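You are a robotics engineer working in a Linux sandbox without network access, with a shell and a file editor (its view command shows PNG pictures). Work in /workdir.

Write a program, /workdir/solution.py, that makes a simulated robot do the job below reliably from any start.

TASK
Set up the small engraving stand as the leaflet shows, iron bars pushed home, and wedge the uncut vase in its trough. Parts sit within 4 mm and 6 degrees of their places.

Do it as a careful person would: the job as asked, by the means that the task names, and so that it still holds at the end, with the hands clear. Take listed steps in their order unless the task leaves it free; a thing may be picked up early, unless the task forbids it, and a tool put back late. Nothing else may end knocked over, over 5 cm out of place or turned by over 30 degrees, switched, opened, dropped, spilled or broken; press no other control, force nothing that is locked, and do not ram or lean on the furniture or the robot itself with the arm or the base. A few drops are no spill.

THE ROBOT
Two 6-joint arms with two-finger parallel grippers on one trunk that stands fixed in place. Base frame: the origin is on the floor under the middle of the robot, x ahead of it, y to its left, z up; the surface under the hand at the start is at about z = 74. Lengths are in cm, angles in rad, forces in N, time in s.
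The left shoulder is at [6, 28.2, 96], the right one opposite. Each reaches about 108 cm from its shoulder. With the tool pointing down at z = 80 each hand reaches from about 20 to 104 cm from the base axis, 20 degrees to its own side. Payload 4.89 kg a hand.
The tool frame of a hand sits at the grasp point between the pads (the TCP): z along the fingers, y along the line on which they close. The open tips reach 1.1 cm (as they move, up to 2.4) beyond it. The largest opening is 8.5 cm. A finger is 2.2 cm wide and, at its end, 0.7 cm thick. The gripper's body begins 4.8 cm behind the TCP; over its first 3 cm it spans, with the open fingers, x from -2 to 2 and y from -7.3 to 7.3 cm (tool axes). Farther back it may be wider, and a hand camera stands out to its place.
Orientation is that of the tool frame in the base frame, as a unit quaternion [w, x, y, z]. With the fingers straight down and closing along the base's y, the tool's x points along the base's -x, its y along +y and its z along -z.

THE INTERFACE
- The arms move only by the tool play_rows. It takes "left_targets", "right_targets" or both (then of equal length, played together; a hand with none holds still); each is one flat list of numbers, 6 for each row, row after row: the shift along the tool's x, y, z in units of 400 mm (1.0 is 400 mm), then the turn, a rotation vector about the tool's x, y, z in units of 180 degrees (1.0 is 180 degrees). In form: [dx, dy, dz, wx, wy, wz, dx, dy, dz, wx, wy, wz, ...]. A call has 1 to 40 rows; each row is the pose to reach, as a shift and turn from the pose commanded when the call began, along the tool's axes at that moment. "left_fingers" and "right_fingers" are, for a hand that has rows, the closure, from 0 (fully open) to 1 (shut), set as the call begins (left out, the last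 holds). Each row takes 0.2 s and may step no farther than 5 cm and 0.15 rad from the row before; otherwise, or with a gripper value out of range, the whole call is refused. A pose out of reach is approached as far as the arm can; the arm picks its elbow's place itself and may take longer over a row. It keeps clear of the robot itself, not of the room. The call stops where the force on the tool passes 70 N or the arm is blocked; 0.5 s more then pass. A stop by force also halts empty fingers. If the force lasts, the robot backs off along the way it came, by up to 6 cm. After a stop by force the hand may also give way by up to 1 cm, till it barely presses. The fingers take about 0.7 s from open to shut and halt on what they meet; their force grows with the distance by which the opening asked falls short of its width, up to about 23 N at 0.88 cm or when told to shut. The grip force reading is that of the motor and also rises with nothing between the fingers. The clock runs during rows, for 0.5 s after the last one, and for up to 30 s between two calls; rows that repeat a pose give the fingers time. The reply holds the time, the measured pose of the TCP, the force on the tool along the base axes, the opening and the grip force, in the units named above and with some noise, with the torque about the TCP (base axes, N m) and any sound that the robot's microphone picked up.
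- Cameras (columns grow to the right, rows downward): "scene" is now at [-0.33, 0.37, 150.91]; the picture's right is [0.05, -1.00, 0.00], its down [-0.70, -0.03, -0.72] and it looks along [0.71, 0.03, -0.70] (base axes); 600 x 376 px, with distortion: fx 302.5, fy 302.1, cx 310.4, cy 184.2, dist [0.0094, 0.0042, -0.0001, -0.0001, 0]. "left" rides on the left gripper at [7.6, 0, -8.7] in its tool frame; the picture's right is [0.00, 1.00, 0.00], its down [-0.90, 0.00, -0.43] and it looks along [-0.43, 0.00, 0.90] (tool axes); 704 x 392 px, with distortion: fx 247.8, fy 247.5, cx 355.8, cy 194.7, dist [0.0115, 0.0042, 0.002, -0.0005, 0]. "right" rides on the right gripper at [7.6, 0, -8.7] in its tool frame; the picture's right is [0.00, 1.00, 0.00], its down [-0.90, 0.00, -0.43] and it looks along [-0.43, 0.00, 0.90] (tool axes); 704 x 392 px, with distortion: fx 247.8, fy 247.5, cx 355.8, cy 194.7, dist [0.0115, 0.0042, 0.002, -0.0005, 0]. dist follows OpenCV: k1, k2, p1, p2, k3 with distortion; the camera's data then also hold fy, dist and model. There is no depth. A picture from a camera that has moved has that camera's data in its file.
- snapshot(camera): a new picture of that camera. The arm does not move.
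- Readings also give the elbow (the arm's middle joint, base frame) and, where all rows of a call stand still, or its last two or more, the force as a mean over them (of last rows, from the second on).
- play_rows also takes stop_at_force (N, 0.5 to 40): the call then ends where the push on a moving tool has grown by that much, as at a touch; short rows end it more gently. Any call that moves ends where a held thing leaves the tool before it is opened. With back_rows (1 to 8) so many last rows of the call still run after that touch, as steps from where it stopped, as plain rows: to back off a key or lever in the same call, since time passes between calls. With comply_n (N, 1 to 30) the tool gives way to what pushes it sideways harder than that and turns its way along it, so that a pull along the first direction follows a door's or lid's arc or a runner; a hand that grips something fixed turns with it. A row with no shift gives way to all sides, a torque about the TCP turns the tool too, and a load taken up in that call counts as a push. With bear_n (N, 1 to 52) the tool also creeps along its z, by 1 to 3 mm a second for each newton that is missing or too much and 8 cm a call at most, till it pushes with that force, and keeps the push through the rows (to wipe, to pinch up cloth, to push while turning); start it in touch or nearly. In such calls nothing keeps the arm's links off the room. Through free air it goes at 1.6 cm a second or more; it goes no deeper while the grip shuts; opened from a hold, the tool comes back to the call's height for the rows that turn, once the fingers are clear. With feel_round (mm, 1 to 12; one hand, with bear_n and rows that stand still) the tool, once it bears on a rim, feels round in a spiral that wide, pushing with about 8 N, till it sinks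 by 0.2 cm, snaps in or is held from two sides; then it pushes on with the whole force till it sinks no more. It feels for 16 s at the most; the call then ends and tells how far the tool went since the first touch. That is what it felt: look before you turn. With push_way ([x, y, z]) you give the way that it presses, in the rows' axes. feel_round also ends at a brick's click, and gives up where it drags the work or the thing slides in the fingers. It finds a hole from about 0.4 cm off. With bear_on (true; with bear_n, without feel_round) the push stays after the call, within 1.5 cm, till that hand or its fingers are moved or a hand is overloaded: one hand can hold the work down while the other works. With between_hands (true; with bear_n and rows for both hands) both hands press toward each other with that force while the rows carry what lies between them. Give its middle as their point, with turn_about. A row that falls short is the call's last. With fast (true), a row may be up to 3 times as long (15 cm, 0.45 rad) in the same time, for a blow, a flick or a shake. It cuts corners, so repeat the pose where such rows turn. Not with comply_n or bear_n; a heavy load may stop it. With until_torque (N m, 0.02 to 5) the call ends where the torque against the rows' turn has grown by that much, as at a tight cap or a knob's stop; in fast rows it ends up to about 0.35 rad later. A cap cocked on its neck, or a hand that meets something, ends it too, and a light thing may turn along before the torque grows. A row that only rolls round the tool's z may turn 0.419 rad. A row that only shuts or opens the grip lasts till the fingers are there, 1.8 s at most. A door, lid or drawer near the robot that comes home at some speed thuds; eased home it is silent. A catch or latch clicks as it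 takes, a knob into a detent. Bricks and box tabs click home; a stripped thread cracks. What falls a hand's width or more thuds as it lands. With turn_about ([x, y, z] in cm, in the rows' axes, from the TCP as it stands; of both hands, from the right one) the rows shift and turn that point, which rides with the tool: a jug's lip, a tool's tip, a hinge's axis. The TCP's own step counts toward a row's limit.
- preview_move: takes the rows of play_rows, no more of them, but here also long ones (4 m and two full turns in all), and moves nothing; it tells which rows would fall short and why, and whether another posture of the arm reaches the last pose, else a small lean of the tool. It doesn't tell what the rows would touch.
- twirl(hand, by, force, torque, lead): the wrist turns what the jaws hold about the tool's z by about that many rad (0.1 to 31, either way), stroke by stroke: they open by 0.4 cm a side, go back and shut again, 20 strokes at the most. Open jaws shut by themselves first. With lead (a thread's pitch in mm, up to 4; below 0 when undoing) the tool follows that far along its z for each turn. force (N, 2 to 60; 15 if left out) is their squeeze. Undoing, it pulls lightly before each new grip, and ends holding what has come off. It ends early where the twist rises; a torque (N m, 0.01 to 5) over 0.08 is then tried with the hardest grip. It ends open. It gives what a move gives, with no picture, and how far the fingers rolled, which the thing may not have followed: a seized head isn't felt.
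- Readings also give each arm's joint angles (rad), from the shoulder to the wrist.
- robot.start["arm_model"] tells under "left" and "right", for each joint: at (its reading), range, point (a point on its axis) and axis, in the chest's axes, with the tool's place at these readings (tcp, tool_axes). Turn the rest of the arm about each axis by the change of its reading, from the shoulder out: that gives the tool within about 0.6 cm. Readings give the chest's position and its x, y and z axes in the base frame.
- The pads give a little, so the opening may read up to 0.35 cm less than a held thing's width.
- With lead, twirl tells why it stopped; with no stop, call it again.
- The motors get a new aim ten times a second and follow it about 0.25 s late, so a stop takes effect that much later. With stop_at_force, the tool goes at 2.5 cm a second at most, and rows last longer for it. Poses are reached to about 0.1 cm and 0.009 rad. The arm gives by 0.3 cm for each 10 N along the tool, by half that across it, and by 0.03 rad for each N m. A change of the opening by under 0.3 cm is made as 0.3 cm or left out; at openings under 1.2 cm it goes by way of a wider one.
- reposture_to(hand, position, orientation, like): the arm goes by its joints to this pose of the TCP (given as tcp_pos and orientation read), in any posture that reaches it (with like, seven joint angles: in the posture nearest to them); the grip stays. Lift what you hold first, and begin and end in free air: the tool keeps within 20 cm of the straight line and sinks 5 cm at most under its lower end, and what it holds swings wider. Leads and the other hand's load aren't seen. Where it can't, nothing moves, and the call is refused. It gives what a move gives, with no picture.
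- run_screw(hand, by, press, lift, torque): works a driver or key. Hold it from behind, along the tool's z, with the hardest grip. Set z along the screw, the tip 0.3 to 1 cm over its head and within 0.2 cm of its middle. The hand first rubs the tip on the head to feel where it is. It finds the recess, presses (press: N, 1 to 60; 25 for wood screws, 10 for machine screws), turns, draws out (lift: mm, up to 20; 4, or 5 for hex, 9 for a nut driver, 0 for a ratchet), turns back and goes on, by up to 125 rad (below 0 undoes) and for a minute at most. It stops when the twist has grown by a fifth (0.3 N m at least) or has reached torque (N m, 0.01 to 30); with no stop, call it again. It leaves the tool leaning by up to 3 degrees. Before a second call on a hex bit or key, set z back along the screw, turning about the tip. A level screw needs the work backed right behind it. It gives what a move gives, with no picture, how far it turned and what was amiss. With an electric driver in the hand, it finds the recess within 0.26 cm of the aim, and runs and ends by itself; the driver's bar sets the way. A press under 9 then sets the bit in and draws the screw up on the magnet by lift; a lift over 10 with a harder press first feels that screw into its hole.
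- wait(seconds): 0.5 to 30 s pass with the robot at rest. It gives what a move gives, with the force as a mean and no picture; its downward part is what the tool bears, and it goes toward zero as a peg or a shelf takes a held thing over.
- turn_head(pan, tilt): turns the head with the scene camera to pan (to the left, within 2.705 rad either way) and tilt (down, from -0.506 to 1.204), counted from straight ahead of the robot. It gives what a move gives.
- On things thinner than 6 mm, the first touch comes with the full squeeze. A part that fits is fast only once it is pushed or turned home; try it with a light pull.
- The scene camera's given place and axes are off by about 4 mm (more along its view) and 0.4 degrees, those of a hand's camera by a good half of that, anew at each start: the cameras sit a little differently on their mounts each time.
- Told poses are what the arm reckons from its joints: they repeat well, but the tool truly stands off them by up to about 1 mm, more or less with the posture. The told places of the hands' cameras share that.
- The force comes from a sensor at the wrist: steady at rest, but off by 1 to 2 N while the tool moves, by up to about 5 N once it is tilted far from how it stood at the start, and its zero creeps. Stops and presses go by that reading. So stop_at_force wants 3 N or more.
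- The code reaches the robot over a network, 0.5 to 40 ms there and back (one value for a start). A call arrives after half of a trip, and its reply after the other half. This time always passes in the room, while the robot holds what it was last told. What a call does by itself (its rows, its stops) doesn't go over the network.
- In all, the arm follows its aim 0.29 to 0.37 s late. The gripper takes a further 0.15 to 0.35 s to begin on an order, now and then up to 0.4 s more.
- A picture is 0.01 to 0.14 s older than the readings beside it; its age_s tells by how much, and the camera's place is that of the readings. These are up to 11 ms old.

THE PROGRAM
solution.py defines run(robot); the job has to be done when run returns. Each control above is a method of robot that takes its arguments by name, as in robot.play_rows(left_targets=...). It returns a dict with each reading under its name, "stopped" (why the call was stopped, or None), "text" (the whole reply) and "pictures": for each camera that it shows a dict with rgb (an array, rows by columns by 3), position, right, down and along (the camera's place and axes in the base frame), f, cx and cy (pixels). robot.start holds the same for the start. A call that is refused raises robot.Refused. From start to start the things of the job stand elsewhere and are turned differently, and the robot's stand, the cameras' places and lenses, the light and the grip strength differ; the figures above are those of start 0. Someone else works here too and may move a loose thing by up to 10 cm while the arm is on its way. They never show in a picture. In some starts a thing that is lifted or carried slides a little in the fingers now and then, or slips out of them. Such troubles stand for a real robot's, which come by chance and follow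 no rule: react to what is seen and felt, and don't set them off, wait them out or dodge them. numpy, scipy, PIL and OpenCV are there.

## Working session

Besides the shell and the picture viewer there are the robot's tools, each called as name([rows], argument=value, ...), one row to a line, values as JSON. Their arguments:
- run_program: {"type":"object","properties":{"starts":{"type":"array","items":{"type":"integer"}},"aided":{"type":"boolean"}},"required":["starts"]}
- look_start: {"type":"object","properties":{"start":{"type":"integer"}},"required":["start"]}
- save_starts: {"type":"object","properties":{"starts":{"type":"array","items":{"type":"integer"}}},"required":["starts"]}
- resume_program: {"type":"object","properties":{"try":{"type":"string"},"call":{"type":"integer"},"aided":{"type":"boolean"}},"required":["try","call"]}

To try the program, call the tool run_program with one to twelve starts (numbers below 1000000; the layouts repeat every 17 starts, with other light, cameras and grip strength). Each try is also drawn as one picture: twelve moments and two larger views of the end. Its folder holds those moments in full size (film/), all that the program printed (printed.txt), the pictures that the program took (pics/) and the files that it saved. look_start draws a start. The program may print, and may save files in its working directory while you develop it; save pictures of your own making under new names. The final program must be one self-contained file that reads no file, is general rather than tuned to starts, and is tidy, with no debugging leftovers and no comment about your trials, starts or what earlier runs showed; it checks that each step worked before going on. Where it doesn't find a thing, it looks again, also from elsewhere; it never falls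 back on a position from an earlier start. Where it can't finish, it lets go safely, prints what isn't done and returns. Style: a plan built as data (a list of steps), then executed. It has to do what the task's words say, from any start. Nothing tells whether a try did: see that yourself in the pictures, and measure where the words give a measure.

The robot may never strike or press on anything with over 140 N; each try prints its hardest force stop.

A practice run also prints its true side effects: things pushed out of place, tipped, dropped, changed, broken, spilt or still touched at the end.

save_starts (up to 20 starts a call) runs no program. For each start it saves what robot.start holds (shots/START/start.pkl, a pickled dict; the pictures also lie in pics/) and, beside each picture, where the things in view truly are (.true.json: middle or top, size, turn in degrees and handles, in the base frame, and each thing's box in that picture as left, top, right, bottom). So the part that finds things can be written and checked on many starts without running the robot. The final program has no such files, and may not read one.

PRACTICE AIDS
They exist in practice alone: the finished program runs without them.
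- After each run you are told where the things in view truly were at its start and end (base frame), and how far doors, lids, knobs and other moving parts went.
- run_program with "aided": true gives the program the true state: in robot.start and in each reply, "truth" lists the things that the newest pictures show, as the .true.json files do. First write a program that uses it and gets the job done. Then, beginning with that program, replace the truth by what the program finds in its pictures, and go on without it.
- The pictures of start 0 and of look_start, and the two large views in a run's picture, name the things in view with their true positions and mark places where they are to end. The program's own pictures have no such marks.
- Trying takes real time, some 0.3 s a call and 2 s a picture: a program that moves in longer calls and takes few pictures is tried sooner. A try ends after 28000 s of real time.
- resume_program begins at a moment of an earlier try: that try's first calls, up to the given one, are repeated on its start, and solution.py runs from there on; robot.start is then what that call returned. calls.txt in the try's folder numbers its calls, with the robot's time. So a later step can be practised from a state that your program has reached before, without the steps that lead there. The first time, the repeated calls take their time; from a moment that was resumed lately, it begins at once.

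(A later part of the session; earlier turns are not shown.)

```bash
cd /workdir && cat > dev/lg.sh <<'EOF'
#!/bin/bash
# compact log
grep -v '       v ' /workdir/runs/$1/log.txt | sed 's/np.float64//g; s/  */ /g; s/\[ /[/g; s/ \]/]/g; s/-0\. /0 /g; s/0\. /0 /g; s/-0\.\]/0]/g' | cut -c1-${2:-200}
EOF
chmod +x dev/lg.sh; dev/lg.sh 014_start1 170 | grep -v watch | head -120
```

```text
[16 66|29] survey 15 base [61.5 -9.99 73.98] [('plank', 'err[0.03 -0.09 0.02]'), ('vase', 'err[-0.02 0 0.02]'), ('wedge', 'err[-0.01 -0.11 0.01]'), ('bearer', 'err[-0.05 
[16 66|35] rear left leg right cost 1.5 from [73.2 -24.5 79.6] tilt 0 -> 0 w 2.8 open 4.8 at [0 0 0.]
[17 101|35] hover leg moved 0.06
[17 101|35] shown leg 0.83 0.61 err[-0.06 0 0.]
[17 108|35] gripped gap 2.79 of 2.80 [0.04 -0.05 0.03] [0.2 0 0.9] False
[19 118|35] sight 1 [0.05 -0.05 0.02] [0.5 0.6 0.] []
[19 118|36] shown leg 0.89 0.37 err[0.1 -0.01 -0.05]
[19 124|36] insert rear left leg (0, 0) left 0.01 [0 0.1 1.8]
[21 128|36] in place rear left leg [0.02 -0.01 0.02] [-0.1 -0.1 0.1]
[21 128|36] shown leg 0.91 0.38 err[0.02 -0.01 0.]
[21 137|40] rear right leg left cost 1.9 from [78.5 24.4 79.6] tilt 0 -> 0 w 2.8 open 4.8 at [0 0 -1.]
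[22 146|40] hover leg moved 0.07
[22 146|40] shown leg 0.85 0.62 err[0.06 0.07 0.]
[22 154|40] gripped gap 2.79 of 2.80 [0.04 -0.07 -0.01] [-0.1 -0.3 0.] False
[24 164|40] sight 1 [-0.01 -0.09 -0.01] [-0.1 0.6 0.5] []
[24 164|40] shown leg 0.83 0.38 err[0 0.04 -0.05]
[24 170|40] insert rear right leg (0, 0) left 0.01 [-1.1 0.9 7.7]
[26 174|40] in place rear right leg [0.03 -0.03 0.05] [-0.2 0.1 0.2]
[26 174|40] shown leg 0.82 0.40 err[0.03 -0.02 0.02]
[26 183|44] front left leg left cost 1.5 from [59.8 27.1 79.6] tilt 0 -> 0 w 2.8 open 4.8 at [0 0 0.]
[27 191|44] hover leg moved 0.10
[27 191|44] shown leg 0.87 0.63 err[0.04 0.03 0.]
[27 199|44] gripped gap 2.79 of 2.80 [0.06 -0.02 0.01] [-0.7 -0.2 -0.3] False
[29 209|44] sight 1 [-0.05 0.02 0.06] [-0.5 0.4 0.2] []
[29 209|44] shown leg 0.84 0.34 err[-0.04 0.03 0.01]
[29 215|44] insert front left leg (0, 0) left 0.09 [-0.5 -0.1 0.3]
[31 219|44] in place front left leg [0 0.03 0.03] [-0.2 0.1 0.9]
[31 219|44] shown leg 0.86 0.36 err[0 0.04 0.02]
[31 228|47] front right leg left cost 2.0 from [49.3 28.3 79.6] tilt 0 -> 0 w 2.8 open 4.8 at [0 0 0.]
[32 234|48] hover leg moved 0.09
[32 234|48] shown leg 0.80 0.60 err[-0.04 0.09 -0.03]
[32 243|48] gripped gap 2.79 of 2.80 [0.02 -0.03 -0.05] [0 -0.1 0.6] False
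[34 256|48] sight 1 [-0.07 -0.07 0.11] [-0.4 -0.2 -0.1] []
[34 256|48] shown leg 0.79 0.36 err[-0.06 -0.07 0.06]
[34 262|48] insert front right leg (0, 0) left 0.08 [-1.1 -0.4 0.7]
[36 266|48] in place front right leg [0.03 0 0.07] [-0.3 -0.5 -0.6]
[36 266|48] shown leg 0.84 0.36 err[-0.08 -0.09 0.06]
[36 277|51] left bearer right cost 2.7 from [75.3 -7.1 76.7] tilt 0 -> 0 w 3.2 open 5.2 at [0 0 -2.3]
[37 285|51] hover bearer moved 0.12
[37 285|51] shown bearer 0.88 0.64 err[-0.08 0.05 0]
[37 293|51] gripped gap 3.19 of 3.20 [0.04 -0.03 0.05] [0.2 -0.2 1.8] False
[39 303|51] sight 1 [-0.06 -0.04 0.06] [0.1 -0.1 -0.2] ['err[0.02 0 -0.01]', 'err[0.05 0 0]']
[39 303|51] shown bearer 0.89 0.49 err[-0.03 0.01 0.03]
[39 309|51] insert left bearer (0, 0) left 0.05 [0.9 0.3 0.8]
[41 313|51] in place left bearer [0.01 0.05 0.03] [-0.3 0 -0.2]
[41 313|52] shown bearer 0.93 0.46 err[0 -0.04 0.02]
[41 322|53] right bearer right cost 2.8 from [46.8 -24.1 76.7] tilt 0 -> 0 w 3.2 open 5.2 at [0 0 -2.3]
[42 328|54] hover bearer moved 0.08
[42 328|54] shown bearer 0.89 0.57 err[-0.03 0.04 0.01]
[42 336|54] gripped gap 3.19 of 3.20 [0.03 -0.01 0.] [0.3 0 0.5] False
[44 345|54] sight 1 [-0.01 -0.02 0.1] [-0.1 0.3 -0.3] ['err[0.02 -0.04 -0.01]', 'err[-0.08 -0.1 -0.02]']
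[44 345|54] shown bearer 0.86 0.47 err[-0.05 -0.02 0.08]
[44 351|54] insert right bearer (0, 0) left 0.07 [-0.8 0.2 3.3]
[46 355|54] in place right bearer [-0.02 0 0.06] [-0.5 0.1 0.]
[46 355|54] shown bearer 0.91 0.45 err[-0.03 0.01 0.04]
[46 364|56] plank right cost 3.2 from [61.6 -41.6 76.1] tilt 10 -> 10 w 5.6 open 6.6 at [-0.1 0 0.3]
[47 370|56] hover plank moved 0.18
[47 370|56] shown plank 0.96 0.87 err[0.19 0 0.05]
[47 378|56] gripped gap 5.61 of 5.60 [-0.02 -0.04 -0.03] [0 -0.2 1.] False
[49 388|56] sight 1 [0.02 -0.18 0.02] [0.1 -0.4 -0.1] ['err[0 -0.03 0]', 'err[-0.03 0.02 0.]']
[49 388|56] shown plank 0.86 0.54 err[-0.08 0.01 0.03]
[49 396|56] insert plank (0, 0) left 0.10 [-0.1 0 -1.6]
[51 400|56] in place plank [0 0.04 0.12] [0 -0.9 0.]
[51 400|57] shown plank 0.87 0.57 err[-0.02 0.05 0.1]
[51 409|58] left bar left cost 4.8 from [52.8 21.6 76.1] tilt 0 -> 0 w 1.0 open 3.0 at [0 -0.5 -2.3]
[52 415|58] hover bar moved 0.11
[52 415|58] shown bar 0.84 0.42 err[0 0.09 0.08]
[52 423|58] gripped gap 1.01 of 1.00 [0.02 0.01 0.02] [-0.9 -0.2 -0.6] False
[54 432|58] sight 1 [-0.1 0.05 -0.09] [0 -0.3 -0.4] ['err[0 -0.04 0.]']
[54 432|58] shown bar 0.61 0.35 err[-0.08 0.01 0.]
[54 445|58] insert left bar (0, 0) left 0.01 [-0.3 0.4 -1.5]
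[56 450|59] in place left bar [-3.61 -0.01 0] [0.1 0 0.2]
[56 450|59] shown bar 0.66 0.40 err[-0.11 0.05 0.]
[56 465|59] push left bar False pushed 4.27 of 3.61 [-2.9 -0.2 0.4]
[56 471|60] right bar right cost 5.3 from [49.9 11.4 74.9] tilt 2 -> 0 w 1.0 open 3.0 at [0 -0.5 -2.3]
[57 478|60] hover bar moved 0.11
[57 478|60] shown bar 0.87 0.43 err[-0.04 -0.04 0.01]
[57 486|60] gripped gap 0.97 of 1.00 [-0.04 0 -0.03] [0.8 0.4 0.9] False
[59 496|60] sight 1 [-0.02 0.01 0.07] [-0.2 0.4 0.1] ['err[0.04 -0.05 0.]']
[59 496|60] shown bar 0.78 0.45 err[-0.08 -0.01 0.05]
[59 510|60] insert right bar (0, 0) left 0.01 [-0.4 0.2 1.9]
[61 514|60] in place right bar [-3.55 -0.01 0.03] [0 0.1 -0.1]
[61 514|60] shown bar 0.81 0.41 err[-0.11 0.03 0.03]
[61 530|61] push right bar False pushed 4.16 of 3.55 [-2.3 -0.2 2.4]
[61 536|61] cleat right cost 3.0 from [50.4 -15.5 77.3] tilt 30 -> 30 w 2.4 open 4.4 at [0 -0.2 0.6]
[62 542|61] hover cleat moved 0.06
[62 542|61] shown cleat 0.80 0.43 err[-0.01 -0.02 -0.01]
[62 550|61] gripped gap 2.39 of 2.40 [0.08 -0.02 0.01] [0.2 -0.3 1.8] False
[64 562|62] sight 1 [0.01 -0.08 0.1] [-0.2 0.5 -0.2] ['err[-0.13 0 -0.01]']
[64 562|62] shown cleat 0.82 0.45 err[-0.07 -0.05 0.1]
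[64 568|62] insert cleat (0, 0) left 0.13 [0.8 0.1 2.6]
[66 572|62] in place cleat [-0.03 0.05 0.04] [-0.3 0.3 0]
[66 572|62] shown cleat 0.88 0.52 err[-0.08 -0.1 0.01]
[66 584|62] vase right cost 2.9 from [57.5 -49.5 77.9] tilt 1 -> 0 w 5.6 open 7.6 at [0 -1. 1.]
[67 588|63] hover vase moved 0.07
[67 588|63] shown vase 0.73 0.32 err[-0.01 0 0.02]
[67 596|63] gripped gap 5.80 of 5.60 [-0.02 0.02 0.07] [0.1 0.3 1.6] False
[69 607|63] sight 1 [0.05 -0.21 -0.18] [-5.6 0 -0.3] ['err[-0.07 0.01 -0.01]']
[69 607|63] shown vase 0.69 0.31 err[-0.03 -0.24 0.06]
[71 608|63] sight 1 [-0.01 -0.05 -0.06] [-1.8 0.3 0.1] ['err[-0.08 0.01 -0.01]']
[71 608|63] shown vase 0.69 0.32 err[-0.02 -0.25 0.02]
[71 618|63] insert vase (0, 0) left 0.33 [-0.2 -2.9 2.3]
[73 623|63] in place vase [0.06 0.28 0.34] [-0.2 -0.6 -0.4]
[73 623|64] shown vase 0.70 0.32 err[-0.02 0.04 0.02]
[73 632|64] wedge left cost 7.2 from [51.9 -32.3 75.4] tilt 40 -> 50 w 2.8 open 4.8 at [-0.4 0 1.9]
[74 639|64] hover wedge moved 0.14
[74 639|64] shown wedge 0.83 0.69 err[0 0.01 0.02]
[74 647|64] gripped gap 2.79 of 2.80 [-0.06 -0.04 -0.02] [0.4 0.6 1.1] False
[76 661|64] sight 1 [-0.03 -0.07 0] [-0.4 -0.6 0.2] ['err[-0.06 -0.04 -0.03]']
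[76 661|64] shown wedge 0.86 0.46 err[-0.02 0 -0.05]
[76 668|64] insert wedge (0, 0) left 0.19 [1.3 1.6 1.5]
[78 672|65] in place wedge [-0.12 -0.13 0.1] [-1. 0.3 0]
[78 672|65] shown wedge 0.87 0.55 err[-0.07 -0.04 0.05]
[93 748|66] in place wedge [-0.04 -0.11 0.16] [0.1 -0.1 -0.1]
[93 748|67] shown wedge 0.86 0.57 err[0 -0.01 0.1]
[93 748|67] in place vase [-0.01 0.21 0.43] [0.9 0.1 0.1]
[93 748|67] shown vase 0.66 0.29 err[-0.07 0.01 0.1]
[93 748|67] in place cleat [0 0.16 0.04] [-1.4 -0.2 0.1]
[93 748|68] shown cleat 0.83 0.47 err[-0.07 -0.04 0.03]
[93 748|68] in place right bar [0.26 0.01 0.04] [-0.1 0.4 0.]
```

```bash
cd /workdir && ls && ls runs 2>/dev/null | tail -20; wc -l src/*.py dev/*.py
```

```text
dev
pics
runs
shots
solution.py
src
start0
011_start19
012_start12
012_start17
012_start18
012_start20
012_start21
012_start22
012_start23
012_start24
012_start25
012_start26
012_start27
012_start28
013_start13
013_start14
013_start15
013_start16
014_start1
014_start15
014_start6
   172 src/a_geometry.py
   185 src/b_shapes.py
   309 src/c_views.py
   141 src/d_arms.py
   193 src/e_finding.py
   205 src/f_planning.py
   102 src/g_rig.py
   192 src/h_job.py
   293 src/i_work.py
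    33 dev/base.py
    38 dev/base2.py
     7 dev/build.py
    12 dev/data.py
    40 dev/dims.py
    16 dev/e1.py
    34 dev/e2.py
    37 dev/e3.py
    18 dev/e4.py
    18 dev/e5.py
    40 dev/e6.py
    13 dev/e7.py
    42 dev/e8.py
    55 dev/fake.py
    30 dev/hooks.py
    29 dev/kin.py
    39 dev/lib.py
    18 dev/maps.py
    12 dev/mont.py
    30 dev/rect.py
    32 dev/t_find.py
  2385 total
```

```bash
cd /workdir && cat src/h_job.py src/i_work.py
```

```text
# ---------------------------------------------------------------- the plan


@dataclass(eq=False)
class Step:
    """Puts a part of some kind at its seat, given in the base board's frame.

    The part comes along the offsets in lead and rests on the parts of the steps named in on.
    One that is let go short of its seat is then pushed home.
    """
    name: str
    kind: str
    seat: np.ndarray
    lead: tuple
    on: tuple = ()
    short: float = 0.0
    part: Body = None


def make_plan():
    sides, ends = {"left": 8.5, "right": -8.5}, {"rear": 4.5, "front": -4.5}
    across, lying = turn(Z, 90), turn(X, 90)
    return [
        *[Step(f"{end} {side} leg", "leg", shift(x, y, 6.8), [(0, 0, 3.2)])
          for end, x in ends.items() for side, y in sides.items()],
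        *[Step(f"{side} bearer", "bearer", shift(0, y, 13.5) @ across, [(0, 0, 3.2)], [f"{end} {side} leg" for end in ends])
          for side, y in sides.items()],
        Step("plank", "plank", shift(0, 0, 15.3) @ across, [(0, 0, 4.6)], ["left bearer", "right bearer"]),
        *[Step(f"{side} bar", "bar", shift(-2.3, y, 14.8) @ across @ lying, [(-10.6, 0, 0)], [f"{side} bearer"], short=3.6)
          for side, y in sides.items()],
        Step("cleat", "cleat", shift(0, 13.45, 18.9) @ across, [(0, 0, 3.4)], ["plank"]),
        Step("vase", "vase", shift(0, 0.15, 19.6) @ lying, [(0, -0.7, 7.2), (0, -0.7, 2.4), (0, 0, 1.4)], ["plank"]),
        Step("wedge", "wedge", shift(0, -13.05, 20.0) @ across, [(0, -1.2, 3.8), (0, 0, 2.8)], ["plank"]),
    ]


# ---------------------------------------------------------------- keeping track of the parts

PARTS = {"plank": 1, "vase": 1, "wedge": 1, "bearer": 2, "leg": 4, "cleat": 1, "bar": 2}
# Places of a hand camera over the table, about the base board, with the headings of the hand.
ROUNDS = [(-20, 42, 0), (-20, 21, 0), (-20, 0, 0), (-20, -21, 0), (-20, -42, 0), (2, 34, 0), (2, 11, 0), (2, -11, 0),
          (2, -34, 0), (12, 30, -110), (12, -30, 110), (-8, 6, 90), (-8, -6, -90), (14, 8, -150), (14, -8, 150)]


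def shown(body, views, bodies):
    """Whether the views show the body where it is thought to be."""
    others = [b for b in bodies if b is not body]
    support = coverage(body, views, [view.render(others) for view in views])[0]
    edges = agreement(body, views, others)[0]
    LOG("   shown", body.kind, "%.2f %.2f" % (support, edges), ERR(body))  #D
    return convincing(support, edges)


class Lookout(Rig):
    """A rig that keeps track of the parts."""

    def __init__(self, robot, plan):
        super().__init__(robot)
        self.plan, self.steps, self.surveys = plan, {step.name: step for step in plan}, 0

    def loose(self, kind=None):
        return [body for body in self.bodies if body.state == "loose" and kind in (None, body.kind)]

    def seat(self, step):
        """Where a step's part belongs; on a single other part, it goes by where that one is."""
        if len(step.on) == 1 and self.steps[step.on[0]].part:
            support = self.steps[step.on[0]]
            return support.part.pose @ inverse(support.seat) @ step.seat
        return self.base.pose @ step.seat

    def round_views(self, stations):
        """Pictures of the table from above, each by the hand that gets nearest to its station."""
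        variants = grid([0, 4, 8, 12, 16], [0, 10, 20], [0, 20, -20, 40, -40]).reshape(-1, 3)
        back, tilt, swing = variants.T
        tours, views = {hand: [] for hand in self.hands}, []
        for eye, heading in stations:
            choices = []
            for hand in self.hands:
                inward = unit((hand.shoulder - eye) * (1, 1, 0)) if eye[1] > hand.shoulder[1] - 12 else Y
                turns = turn(Z, heading + swing) @ turn(Y, -tilt) @ POINTING_DOWN
                tools = moved(turns, eye + back[:, None] * inward - turns[:, :3, :3] @ hand.camera_place[:3, 3])
                costs = back + tilt / 5 + np.abs(swing) / 10 + 3 * (eye[1] * hand.shoulder[1] <= 0)
                choices += [(cost, hand, tool) for cost, tool in itertools.islice(self.space(hand).first_clear(tools, costs), 1)]
            if choices:
                _, hand, tool = min(choices, key=lambda choice: choice[0])
                tours[hand].append(tool)
        for hand, tour in tours.items():
            while tour:
                tour.sort(key=lambda tool: apart(hand.pose, tool)[0] + 15 * abs(hand.joints(tool)[5] - hand.angles[5]))
                if self.visit(hand, [(0, tour.pop(0))]):
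                    views.append(self.look(hand.camera))
            self.park(hand)
        return views

    def find_base(self):
        """Finds the base board roughly: with the head's camera, turning the head if need be, or else with the hands'."""
        turns = resting_turns(SHAPES["base"], (-30, 30))
        for pan in (None, 0.3, -0.3, "hands"):
            if pan == "hands":
                views = self.round_views([(np.array([52, y, 122.0]), 0) for y in (30, 10, -10, -30)])
            else:
                if pan:
                    self.robot.turn_head(pan=pan, tilt=0.8)
                views = [self.look(self.head)]
            balance(views)
            for base in search("base", 1, views, [], (40, -40, TABLE), (100, 30, TABLE + 4), 0.6, turns):
                self.base, base.state = base, "fixed"
                return
        raise Trouble("the base board is not to be seen")

    def learn_room(self, views):
        """Finds the base board and what is fixed around it, and learns how the hand cameras sit."""
        balance(views)
        middle, turns = self.base.position, resting_turns(SHAPES["base"], (-30, 30))
        found = search("base", 1, views, [], middle - (22, 28, 0), middle + (22, 28, 4), 0.5, turns)
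        if not found:
            raise Trouble("the base board is not to be seen from above")
        self.base.pose = found[0].pose
        adjust({self.base: freedom(1, 0.02, 0.02, 2)}, views, [self.base], (4, 3, 2, 1.2), calibrate=True)
        for view in views:
            view.refresh()
        self.bodies = [self.base] + [Body(kind, self.base.pose, "fixed") for kind in FIXTURES]
        middle = self.base.position
        for leaflet in search("leaflet", 1, views, self.bodies, middle + (5, -45, -1), middle + (50, 45, 29), 1.0,
                              resting_turns(SHAPES["leaflet"], (-30, 30))):
            leaflet.state = "fixed"
            self.bodies.append(leaflet)

    def survey(self):
        """Looks the whole table over, checks the known parts and seeks the others. Each survey looks from other places."""
        for hand in self.hands:
            self.park(hand)
        if not self.base:
            self.find_base()
        first, swing = not self.bodies, (0, 1, -1)[self.surveys % 3]
        unseen = [Body("leaflet", self.base.pose @ shift(30), "fixed")] * first
        self.surveys, self.bodies = self.surveys + 1, self.bodies + unseen
        views = self.round_views([(self.base.position + (x + 3 * swing, y + 5 * swing, 40), heading) for x, y, heading in ROUNDS])
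        if first:
            self.bodies = []
            self.learn_room(views)
        self.review(views)
        low, high = self.base.position + (-23, -62, -0.4), self.base.position + (36, 62, 13 if first else 26)
        for tumbled in (False, True):
            for kind, count in PARTS.items():
                missing = count - sum(body.kind == kind for body in self.bodies)
                if missing:
                    self.bodies += search(kind, missing, views, self.bodies, low, high, turns=ANY_TURNS if tumbled else None)
        if first:
            freedoms = {body: freedom(0.5, 0.02, 0.05, 5) if body is self.base or settle(body, self.bodies) else freedom(0.5, 0.5, 5, 5)
                        for body in [self.base] + self.loose() if not isinstance(body.shape, Lathed)}
            adjust(freedoms, views, self.bodies, (1.2, 0.8), calibrate=True)
            for body in self.bodies:
                if body.kind in FIXTURES:
                    body.pose = self.base.pose
        LOG("survey", len(views), "base", self.base.position, [(b.kind, ERR(b)) for b in self.loose()])  #D
        DUMP("survey", self, views)  #D

    def review(self, views):
        """Checks the known parts against the views, and forgets those that are no longer there."""
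        bearing = set()
        for step in reversed(self.plan):
            if step.part and (step.name in bearing or self.in_place(step, views)):
                bearing.update(step.on)
        for body in self.loose():
            refine(body, views, self.bodies, 0.5)
            if not shown(body, views, self.bodies):
                self.bodies.remove(body)

    def in_place(self, step, views):
        """Checks a step's part by eye. One that is off its seat counts as loose again, and one that is gone is forgotten."""
        body, seat = step.part, self.seat(step)
        seen = Body(body.kind, body.pose, "loose")
        others = [b for b in self.bodies if b is not body]
        basis = freedom(0.3, 0.5, 15 / body.shape.radius, 15 / body.shape.radius)
        if step.short:
            basis = np.c_[freedom(0.06, 0.06, 0.4, 0.4)[:, 1:], np.r_[1.5 * seat[:3, 2], 0, 0, 0]]
        snap(seen, basis, views, others)
        adjust({self.base: freedom(0.01, 0.01, 0.01, 0.01), seen: basis}, views, others + [seen], slack=0.07)
        offset = difference(seen.pose, seat)
        LOG("   in place", step.name, offset[:3], np.degrees(offset[3:]).round(1))  #D
        if shown(seen, views, others):
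            if step.short:
                body.pose = moved(seat, (offset[:3] @ seat[:3, 2]) * seat[:3, 2])
                return True
            if gap_between(body.shape, seen.pose, seat) < 0.7:
                return True
            others.append(seen)
        step.part, self.bodies = None, others
        return False


# ---------------------------------------------------------------- doing the steps

PUT_DOWN = [(0, 0, 2.5)]
HARD = 8.0
PROBES = [(0, 0), (0, 0), (0.25, 0), (-0.25, 0), (0, 0.25), (0, -0.25)]


class Moved(Trouble):
    """A part is not where it was."""


def unsteadiness(shape, pose):
    """A cost for laying a shape down on a small foot."""
    points = place(pose, shape.points)
    foot = np.ptp(place(inverse(pose), points[points[:, 2] < TABLE + 0.05]), axis=0)
    return 0.7 * (pose[2, 3] - TABLE) / max(np.median(foot), 1.0)


class Fitter(Lookout):
    """A rig that does the steps of a plan."""

    def __init__(self, robot, plan):
        super().__init__(robot, plan)
        self.fetched = []

    def done(self, step):
        return step.part is not None and apart(step.part.pose, self.seat(step))[0] < (0.3 if step.short else 1.0)

    def goal(self, step):
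        """Where the step's part is let go, and the offsets along which it comes there."""
        lead = np.array(step.lead, float) @ self.base.pose[:3, :3].T
        return moved(self.seat(step), step.short * unit(lead[-1])), lead

    def spaces_at(self, step, part):
        """What the hands will have to keep clear of when a step comes, if it is done with that part."""
        earlier = [s for s in self.plan[:self.plan.index(step)] if not s.part]
        used = [body for body in self.loose() if any(s.kind == body.kind for s in earlier)]
        built = [Body(s.kind, self.base.pose @ s.seat) for s in earlier]
        return [self.space(hand, [part] + used, built) for hand in self.hands]

    def direct_move(self, step, part):
        """The best way to take a part straight to the step's seat."""
        goal, lead = self.goal(step)
        return cheapest(best_move(space, part, goal, lead, goal_costs(space, part.kind, goal, lead))
                        for space in self.spaces_at(step, part))

    def free_places(self, part):
        """Poses in which a part could be laid on the table, away from everything and from the finished stand."""
        stand = [Body(step.kind, self.base.pose @ step.seat) for step in self.plan]
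        solid = solid_of([body for body in self.bodies if body is not part] + stand)
        spots = place(self.base.pose, grid(np.arange(-15, 16, 2.0), np.arange(-52, 53, 2.0), [1.0]).reshape(-1, 3))
        room = np.minimum(solid.distance(spots, 8), 0.5 * solid.distance(spots + 10 * Z, 16))
        merit = room - 0.03 * np.linalg.norm(spots - part.position, axis=1) - 0.05 * np.maximum(spots[:, 0] - 65, 0)
        turns = np.concatenate([turn(Z, np.arange(0, 360, 30)) @ upright(rest) for rest in part.shape.rests])
        turns = moved(turns, (TABLE - place(turns, part.shape.points)[..., 2].min(1))[:, None] * Z)
        for _ in range(6):
            spot = spots[merit.argmax()]
            merit = np.where(np.linalg.norm(spots - spot, axis=1) < 10, -np.inf, merit)
            poses = moved(turns, spot * (1, 1, 0))
            points = place(poses, part.shape.points)
            on_table = place(inverse(self.base.pose), points)[..., 0].min(1) > -20
            yield poses[on_table & (solid.distance(points).min(1) > 1.5)]

    def move_by_table(self, step, part):
        """The best way to lay a part on the table now so that it can be taken to the step's seat from there."""
        best, (goal, lead) = Move(), self.goal(step)
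        later = [(space, goal_costs(space, part.kind, goal, lead)) for space in self.spaces_at(step, part)]
        for tries, places in enumerate(self.free_places(part)):
            for pose in places:
                onward = cheapest(best_move(space, Body(part.kind, pose), goal, lead, costs, 40) for space, costs in later)
                for space in [self.space(hand, [part]) for hand in self.hands if onward.cost + 2 < best.cost]:
                    move = best_move(space, part, pose, PUT_DOWN, goal_costs(space, part.kind, pose, PUT_DOWN), 80)
                    move.cost += onward.cost + unsteadiness(part.shape, pose)
                    best = cheapest([best, move])
            if best.hand and tries:
                break
        return best

    def foresee(self, step):
        """A move that fetches out a part that the stand would be in the way of later, if there is such a part."""
        for later in {s.kind: s for s in self.plan[self.plan.index(step):] if s.kind != step.kind}.values():
            for part in self.loose(later.kind):
                cost = self.direct_move(later, part).cost
                if cost > HARD and part not in self.fetched:
                    move = self.move_by_table(later, part)
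                    if move.cost < min(cost + 2, 2 * HARD):
                        self.fetched.append(part)
                        return move
        return Move()

    def take(self, move):
        """Looks at a part from just above it, grips it and checks the grip."""
        hand, part = move.hand, move.part
        self.park(self.other(hand))
        self.travel(hand, part.pose @ move.twin @ move.grip @ shift(z=-BACK_OFF), move.opening)
        views, before = [self.look(hand.camera)], part.pose
        basis = freedom(0.25, 0.03, 0.3, 10 / part.shape.radius)
        snap(part, basis, views, self.bodies)
        adjust({part: basis}, views, self.bodies)
        LOG("   hover", part.kind, "moved %.2f" % gap_between(part.shape, part.pose, before))  #D
        DUMP("hover", self, views)  #D
        if not shown(part, views, self.bodies) or gap_between(part.shape, part.pose, before) > 0.8:
            self.bodies.remove(part)
            raise Moved(f"the {part.kind} is not where it was")
        tool = part.pose @ move.twin @ move.grip
        self.glide(hand, tool @ shift(z=-BACK_OFF + 1))
        touched = self.feel(hand, [tool @ shift(z=-1), tool], 5, 0.45)
        if touched and apart(hand.pose, tool)[0] > 0.4:
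            self.glide(hand, tool @ shift(z=-BACK_OFF))
            raise Moved(f"the fingers met something on their way to the {part.kind}")
        self.glide(hand, tool @ shift(z=-0.25) if touched else tool)
        self.fingers(hand, 0)
        LOG("   gripped gap %.2f of %.2f" % (hand.gap, move.width), difference(hand.pose, tool)[:3], hand.force, touched)  #D
        if abs(hand.gap - move.width) > 0.45:
            self.fingers(hand, move.opening)
            self.glide(hand, tool @ shift(z=-BACK_OFF))
            raise Moved(f"the fingers did not close on the {part.kind}")
        hand.load, hand.width, part.state = part, hand.gap, "held"
        hand.grip = inverse(part.pose @ move.twin) @ hand.pose
        part.pose = part.pose @ move.twin

    def watch(self, hand):
        """Brings the other hand's camera to where it sees this hand's load from the side, and gives the cameras that see it."""
        other, part = self.other(hand), hand.load
        screens = Solid(np.r_[solid_of([body for body in self.bodies if body is not part]).corners, hand.gripper()])
        def worth(directions):
            return (1 + np.abs(directions @ hand.pose[:3, 1])) / 2 * (1 - 0.5 * directions[:, 2] ** 2)
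        watching = self.visit(other, self.space(other).vantages(place(part.pose, part.shape.template[0][:40]), screens, worth))
        LOG("   watch", watching, (other.pose @ other.camera_place)[:3, 3] - part.position)  #D
        return [hand.camera] + [other.camera] * watching

    def sight(self, hand, cameras, supports):
        """Measures how the load lies in the fingers, and where the parts are that it is to go on."""
        part, views = hand.load, [self.look(camera) for camera in cameras]
        DUMP("sight", self, views)  #D
        expected, freedoms = part.pose, {self.base: freedom(0.01, 0.01, 0.01, 0.01)}
        for step in supports:
            step.part.pose = self.base.pose @ step.seat
            freedoms[step.part] = freedom(0.08, 0.03, 0.15, 4 / step.part.shape.radius)
        adjust(freedoms, views, self.bodies, slack=0.07)
        for slide in (1, 2.5, 5):
            axes, pads = hand.pose[:3, :3], (hand.pose @ shift(z=tip_reach(hand.gap) - 1.2))[:3, 3]
            turns = axes * np.radians([0.7, 3 * slide, 0.7])
            basis = np.block([[axes * (0.25 * slide, 0.08, 0.25 * slide), np.cross(turns.T, expected[:3, 3] - pads).T],
                              [np.zeros((3, 3)), turns]])
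            part.pose = expected
            snap(part, basis, views, self.bodies)
            adjust({**freedoms, part: basis}, views, self.bodies, slack=0.07)
            LOG("   sight", slide, difference(part.pose, expected)[:3], np.degrees(difference(part.pose, expected)[3:]).round(1), [ERR(s.part) for s in supports])  #D
            if shown(part, views, self.bodies):
                hand.grip = inverse(part.pose) @ hand.pose
                return
        part.pose = expected
        raise Trouble(f"the {part.kind} is not to be seen in the fingers")

    def insert(self, hand, step):
        """Takes the load to the step's seat: it is sighted just before, and then felt in."""
        part, lead = hand.load, self.goal(step)[1]
        way = unit(-lead[-1])
        sideways = np.array([self.base.pose[:3, 1], np.cross(way, self.base.pose[:3, 1])])
        def goal():
            return self.goal(step)[0]
        self.travel(hand, moved(goal(), lead[0]) @ hand.grip)
        cameras = self.watch(hand)
        for probe in PROBES:
            for _ in range(3):
                self.sight(hand, cameras, [self.steps[name] for name in step.on])
                error = gap_between(part.shape, part.pose, moved(goal(), lead[0]))
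                self.glide(hand, moved(goal(), lead[0] + probe @ sideways) @ hand.grip, 0.5, stop_at_force=10)
                if error < 0.6:
                    break
            path = [moved(goal(), offset + probe @ sideways) @ hand.grip for offset in [*lead, (0 if step.short else 0.4) * way]]
            self.feel(hand, path[1:], 9)
            LOG("   insert", step.name, probe, "left %.2f" % ((goal()[:3, 3] - part.position) @ way), hand.force)  #D
            if (goal()[:3, 3] - part.position) @ way < 0.35:
                return cameras, goal()
            for pose in path[-2::-1]:
                if (part.position - (pose @ inverse(hand.grip))[:3, 3]) @ way > 0:
                    self.glide(hand, pose, 0.5)
        raise Trouble(f"the {step.name} does not go in")

    def let_go(self, hand, pose, state):
        part, hand.load = hand.load, None
        part.pose, part.state = pose, state
        self.fingers(hand, hand.width + 1)
        self.glide(hand, hand.pose @ shift(z=-BACK_OFF))
        return part

    def put_down(self, hand, pose):
        """Lays the load on the table, and looks where it has come to rest."""
        self.travel(hand, moved(pose, PUT_DOWN[0]) @ hand.grip)
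        cameras = self.watch(hand)
        self.sight(hand, cameras, [])
        self.glide(hand, moved(pose, PUT_DOWN[0]) @ hand.grip, 0.5, stop_at_force=10)
        self.feel(hand, [moved(pose, -0.8 * Z) @ hand.grip], 4)
        part = self.let_go(hand, hand.load.pose, "loose")
        views = [self.look(camera) for camera in cameras]
        refine(part, views, self.bodies)
        if not shown(part, views, self.bodies):
            self.bodies.remove(part)
            raise Moved(f"the {part.kind} did not stay as it was laid down")

    def fit(self, step):
        """Fetches a part for the step, by way of the table if it has to be gripped anew, and seats it."""
        for hand in self.hands:
            self.park(hand)
        parts, aside = self.loose(step.kind), self.foresee(step)
        if not parts:
            raise Moved(f"no {step.kind} is to be seen")
        goal = self.goal(step)[0]
        covering = [part for part in self.loose() if solid_of([part]).distance(place(goal, SHAPES[step.kind].points)).min() < 0.3]
        move = cheapest(self.direct_move(step, part) for part in parts if covering in ([], [part]))
        if not aside.hand and not move.hand:
            aside = cheapest(self.move_by_table([s for s in self.plan if s.kind == part.kind and not s.part][0], part)
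                             for part in covering or parts)
        if aside.hand:
            LOG(step.name, "by table", aside.part.kind, DESCRIBE(aside))  #D
            self.take(aside)
            return self.put_down(aside.hand, aside.goal)
        if not move.hand:
            raise Trouble(f"no grip on the {step.kind} suits")
        LOG(step.name, DESCRIBE(move))  #D
        self.take(move)
        cameras, pose = self.insert(move.hand, step)
        step.part = self.let_go(move.hand, pose, "seated")
        views = [self.look(camera) for camera in cameras]
        DUMP("seated", self, views)  #D
        if not self.in_place(step, views):
            raise Moved(f"the {step.name} did not stay in its place")

    def push_home(self, step):
        """Pushes the end of a bar with the back of the shut fingers until its collar meets the cheek."""
        seat = self.seat(step)
        way, choices = seat[:3, 2], []
        end, travel = place(step.part.pose, step.part.shape.ends)[0], (seat[:3, 3] - step.part.position) @ way
        turns = make_pose(self.base.pose[:3, :3]) @ turn(X, [0, 20, -20])[:, None] @ turn(Z, [90, -90]) @ POINTING_DOWN
        tools = moved(turns.reshape(-1, 4, 4), end - 1.35 * way) @ shift(z=1.5 - tip_reach(0))
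        for hand in self.hands:
            space = self.space(hand, [step.part])
            costs = space.awkwardness(tools) + tightness(space.clearance(moved(tools, travel * way), 0))
            choices += [(cost, hand, tool) for cost, tool in zip(costs, tools)]
        _, hand, tool = min(choices, key=lambda choice: choice[0])
        self.park(self.other(hand))
        self.travel(hand, moved(tool, -1.5 * way), 0)
        felt = self.feel(hand, [moved(tool, (travel + 0.7) * way)], 5)
        pushed = (hand.pose[:3, 3] - tool[:3, 3]) @ way
        LOG("   push", step.name, felt, "pushed %.2f of %.2f" % (pushed, travel), hand.force)  #D
        step.part.pose = moved(step.part.pose, np.clip(pushed, 0, travel) * way)
        self.glide(hand, moved(hand.pose, -2.5 * way), 0.5)

    def recover(self, trouble):
        """Frees the hands after some trouble, and looks the table over."""
        for hand in self.hands:
            if hand.load:
                self.park(self.other(hand))
                self.set_aside(hand)
        self.survey()

    def set_aside(self, hand):
        """Lays the load at some free place on the table."""
        part, space = hand.load, self.space(hand)
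        for poses in self.free_places(part):
            poses = (poses[:, None] @ part.shape.twins).reshape(-1, 4, 4)
            costs = space.putting(poses @ hand.grip, np.full(len(poses), hand.width), PUT_DOWN)
            if np.isfinite(costs).any():
                return self.put_down(hand, poses[costs.argmin()])
        raise Trouble(f"there is no place to lay the {part.kind}")


def run(robot):
    plan = make_plan()
    fitter = Fitter(robot, plan)
    HOOK(fitter)  #D
    fitter.survey()
    troubles = 0
    while troubles < 5:
        step = next((step for step in plan if not fitter.done(step)), None)
        try:
            if step is None:
                fitter.survey()
                if all(map(fitter.done, plan)):
                    break
            elif step.part:
                fitter.push_home(step)
            else:
                fitter.fit(step)
        except Trouble as trouble:
            print(f"Trouble: {trouble}")
            troubles += 1
            fitter.recover(trouble)
    print("Not done:", [step.name for step in plan if not fitter.done(step)])
```

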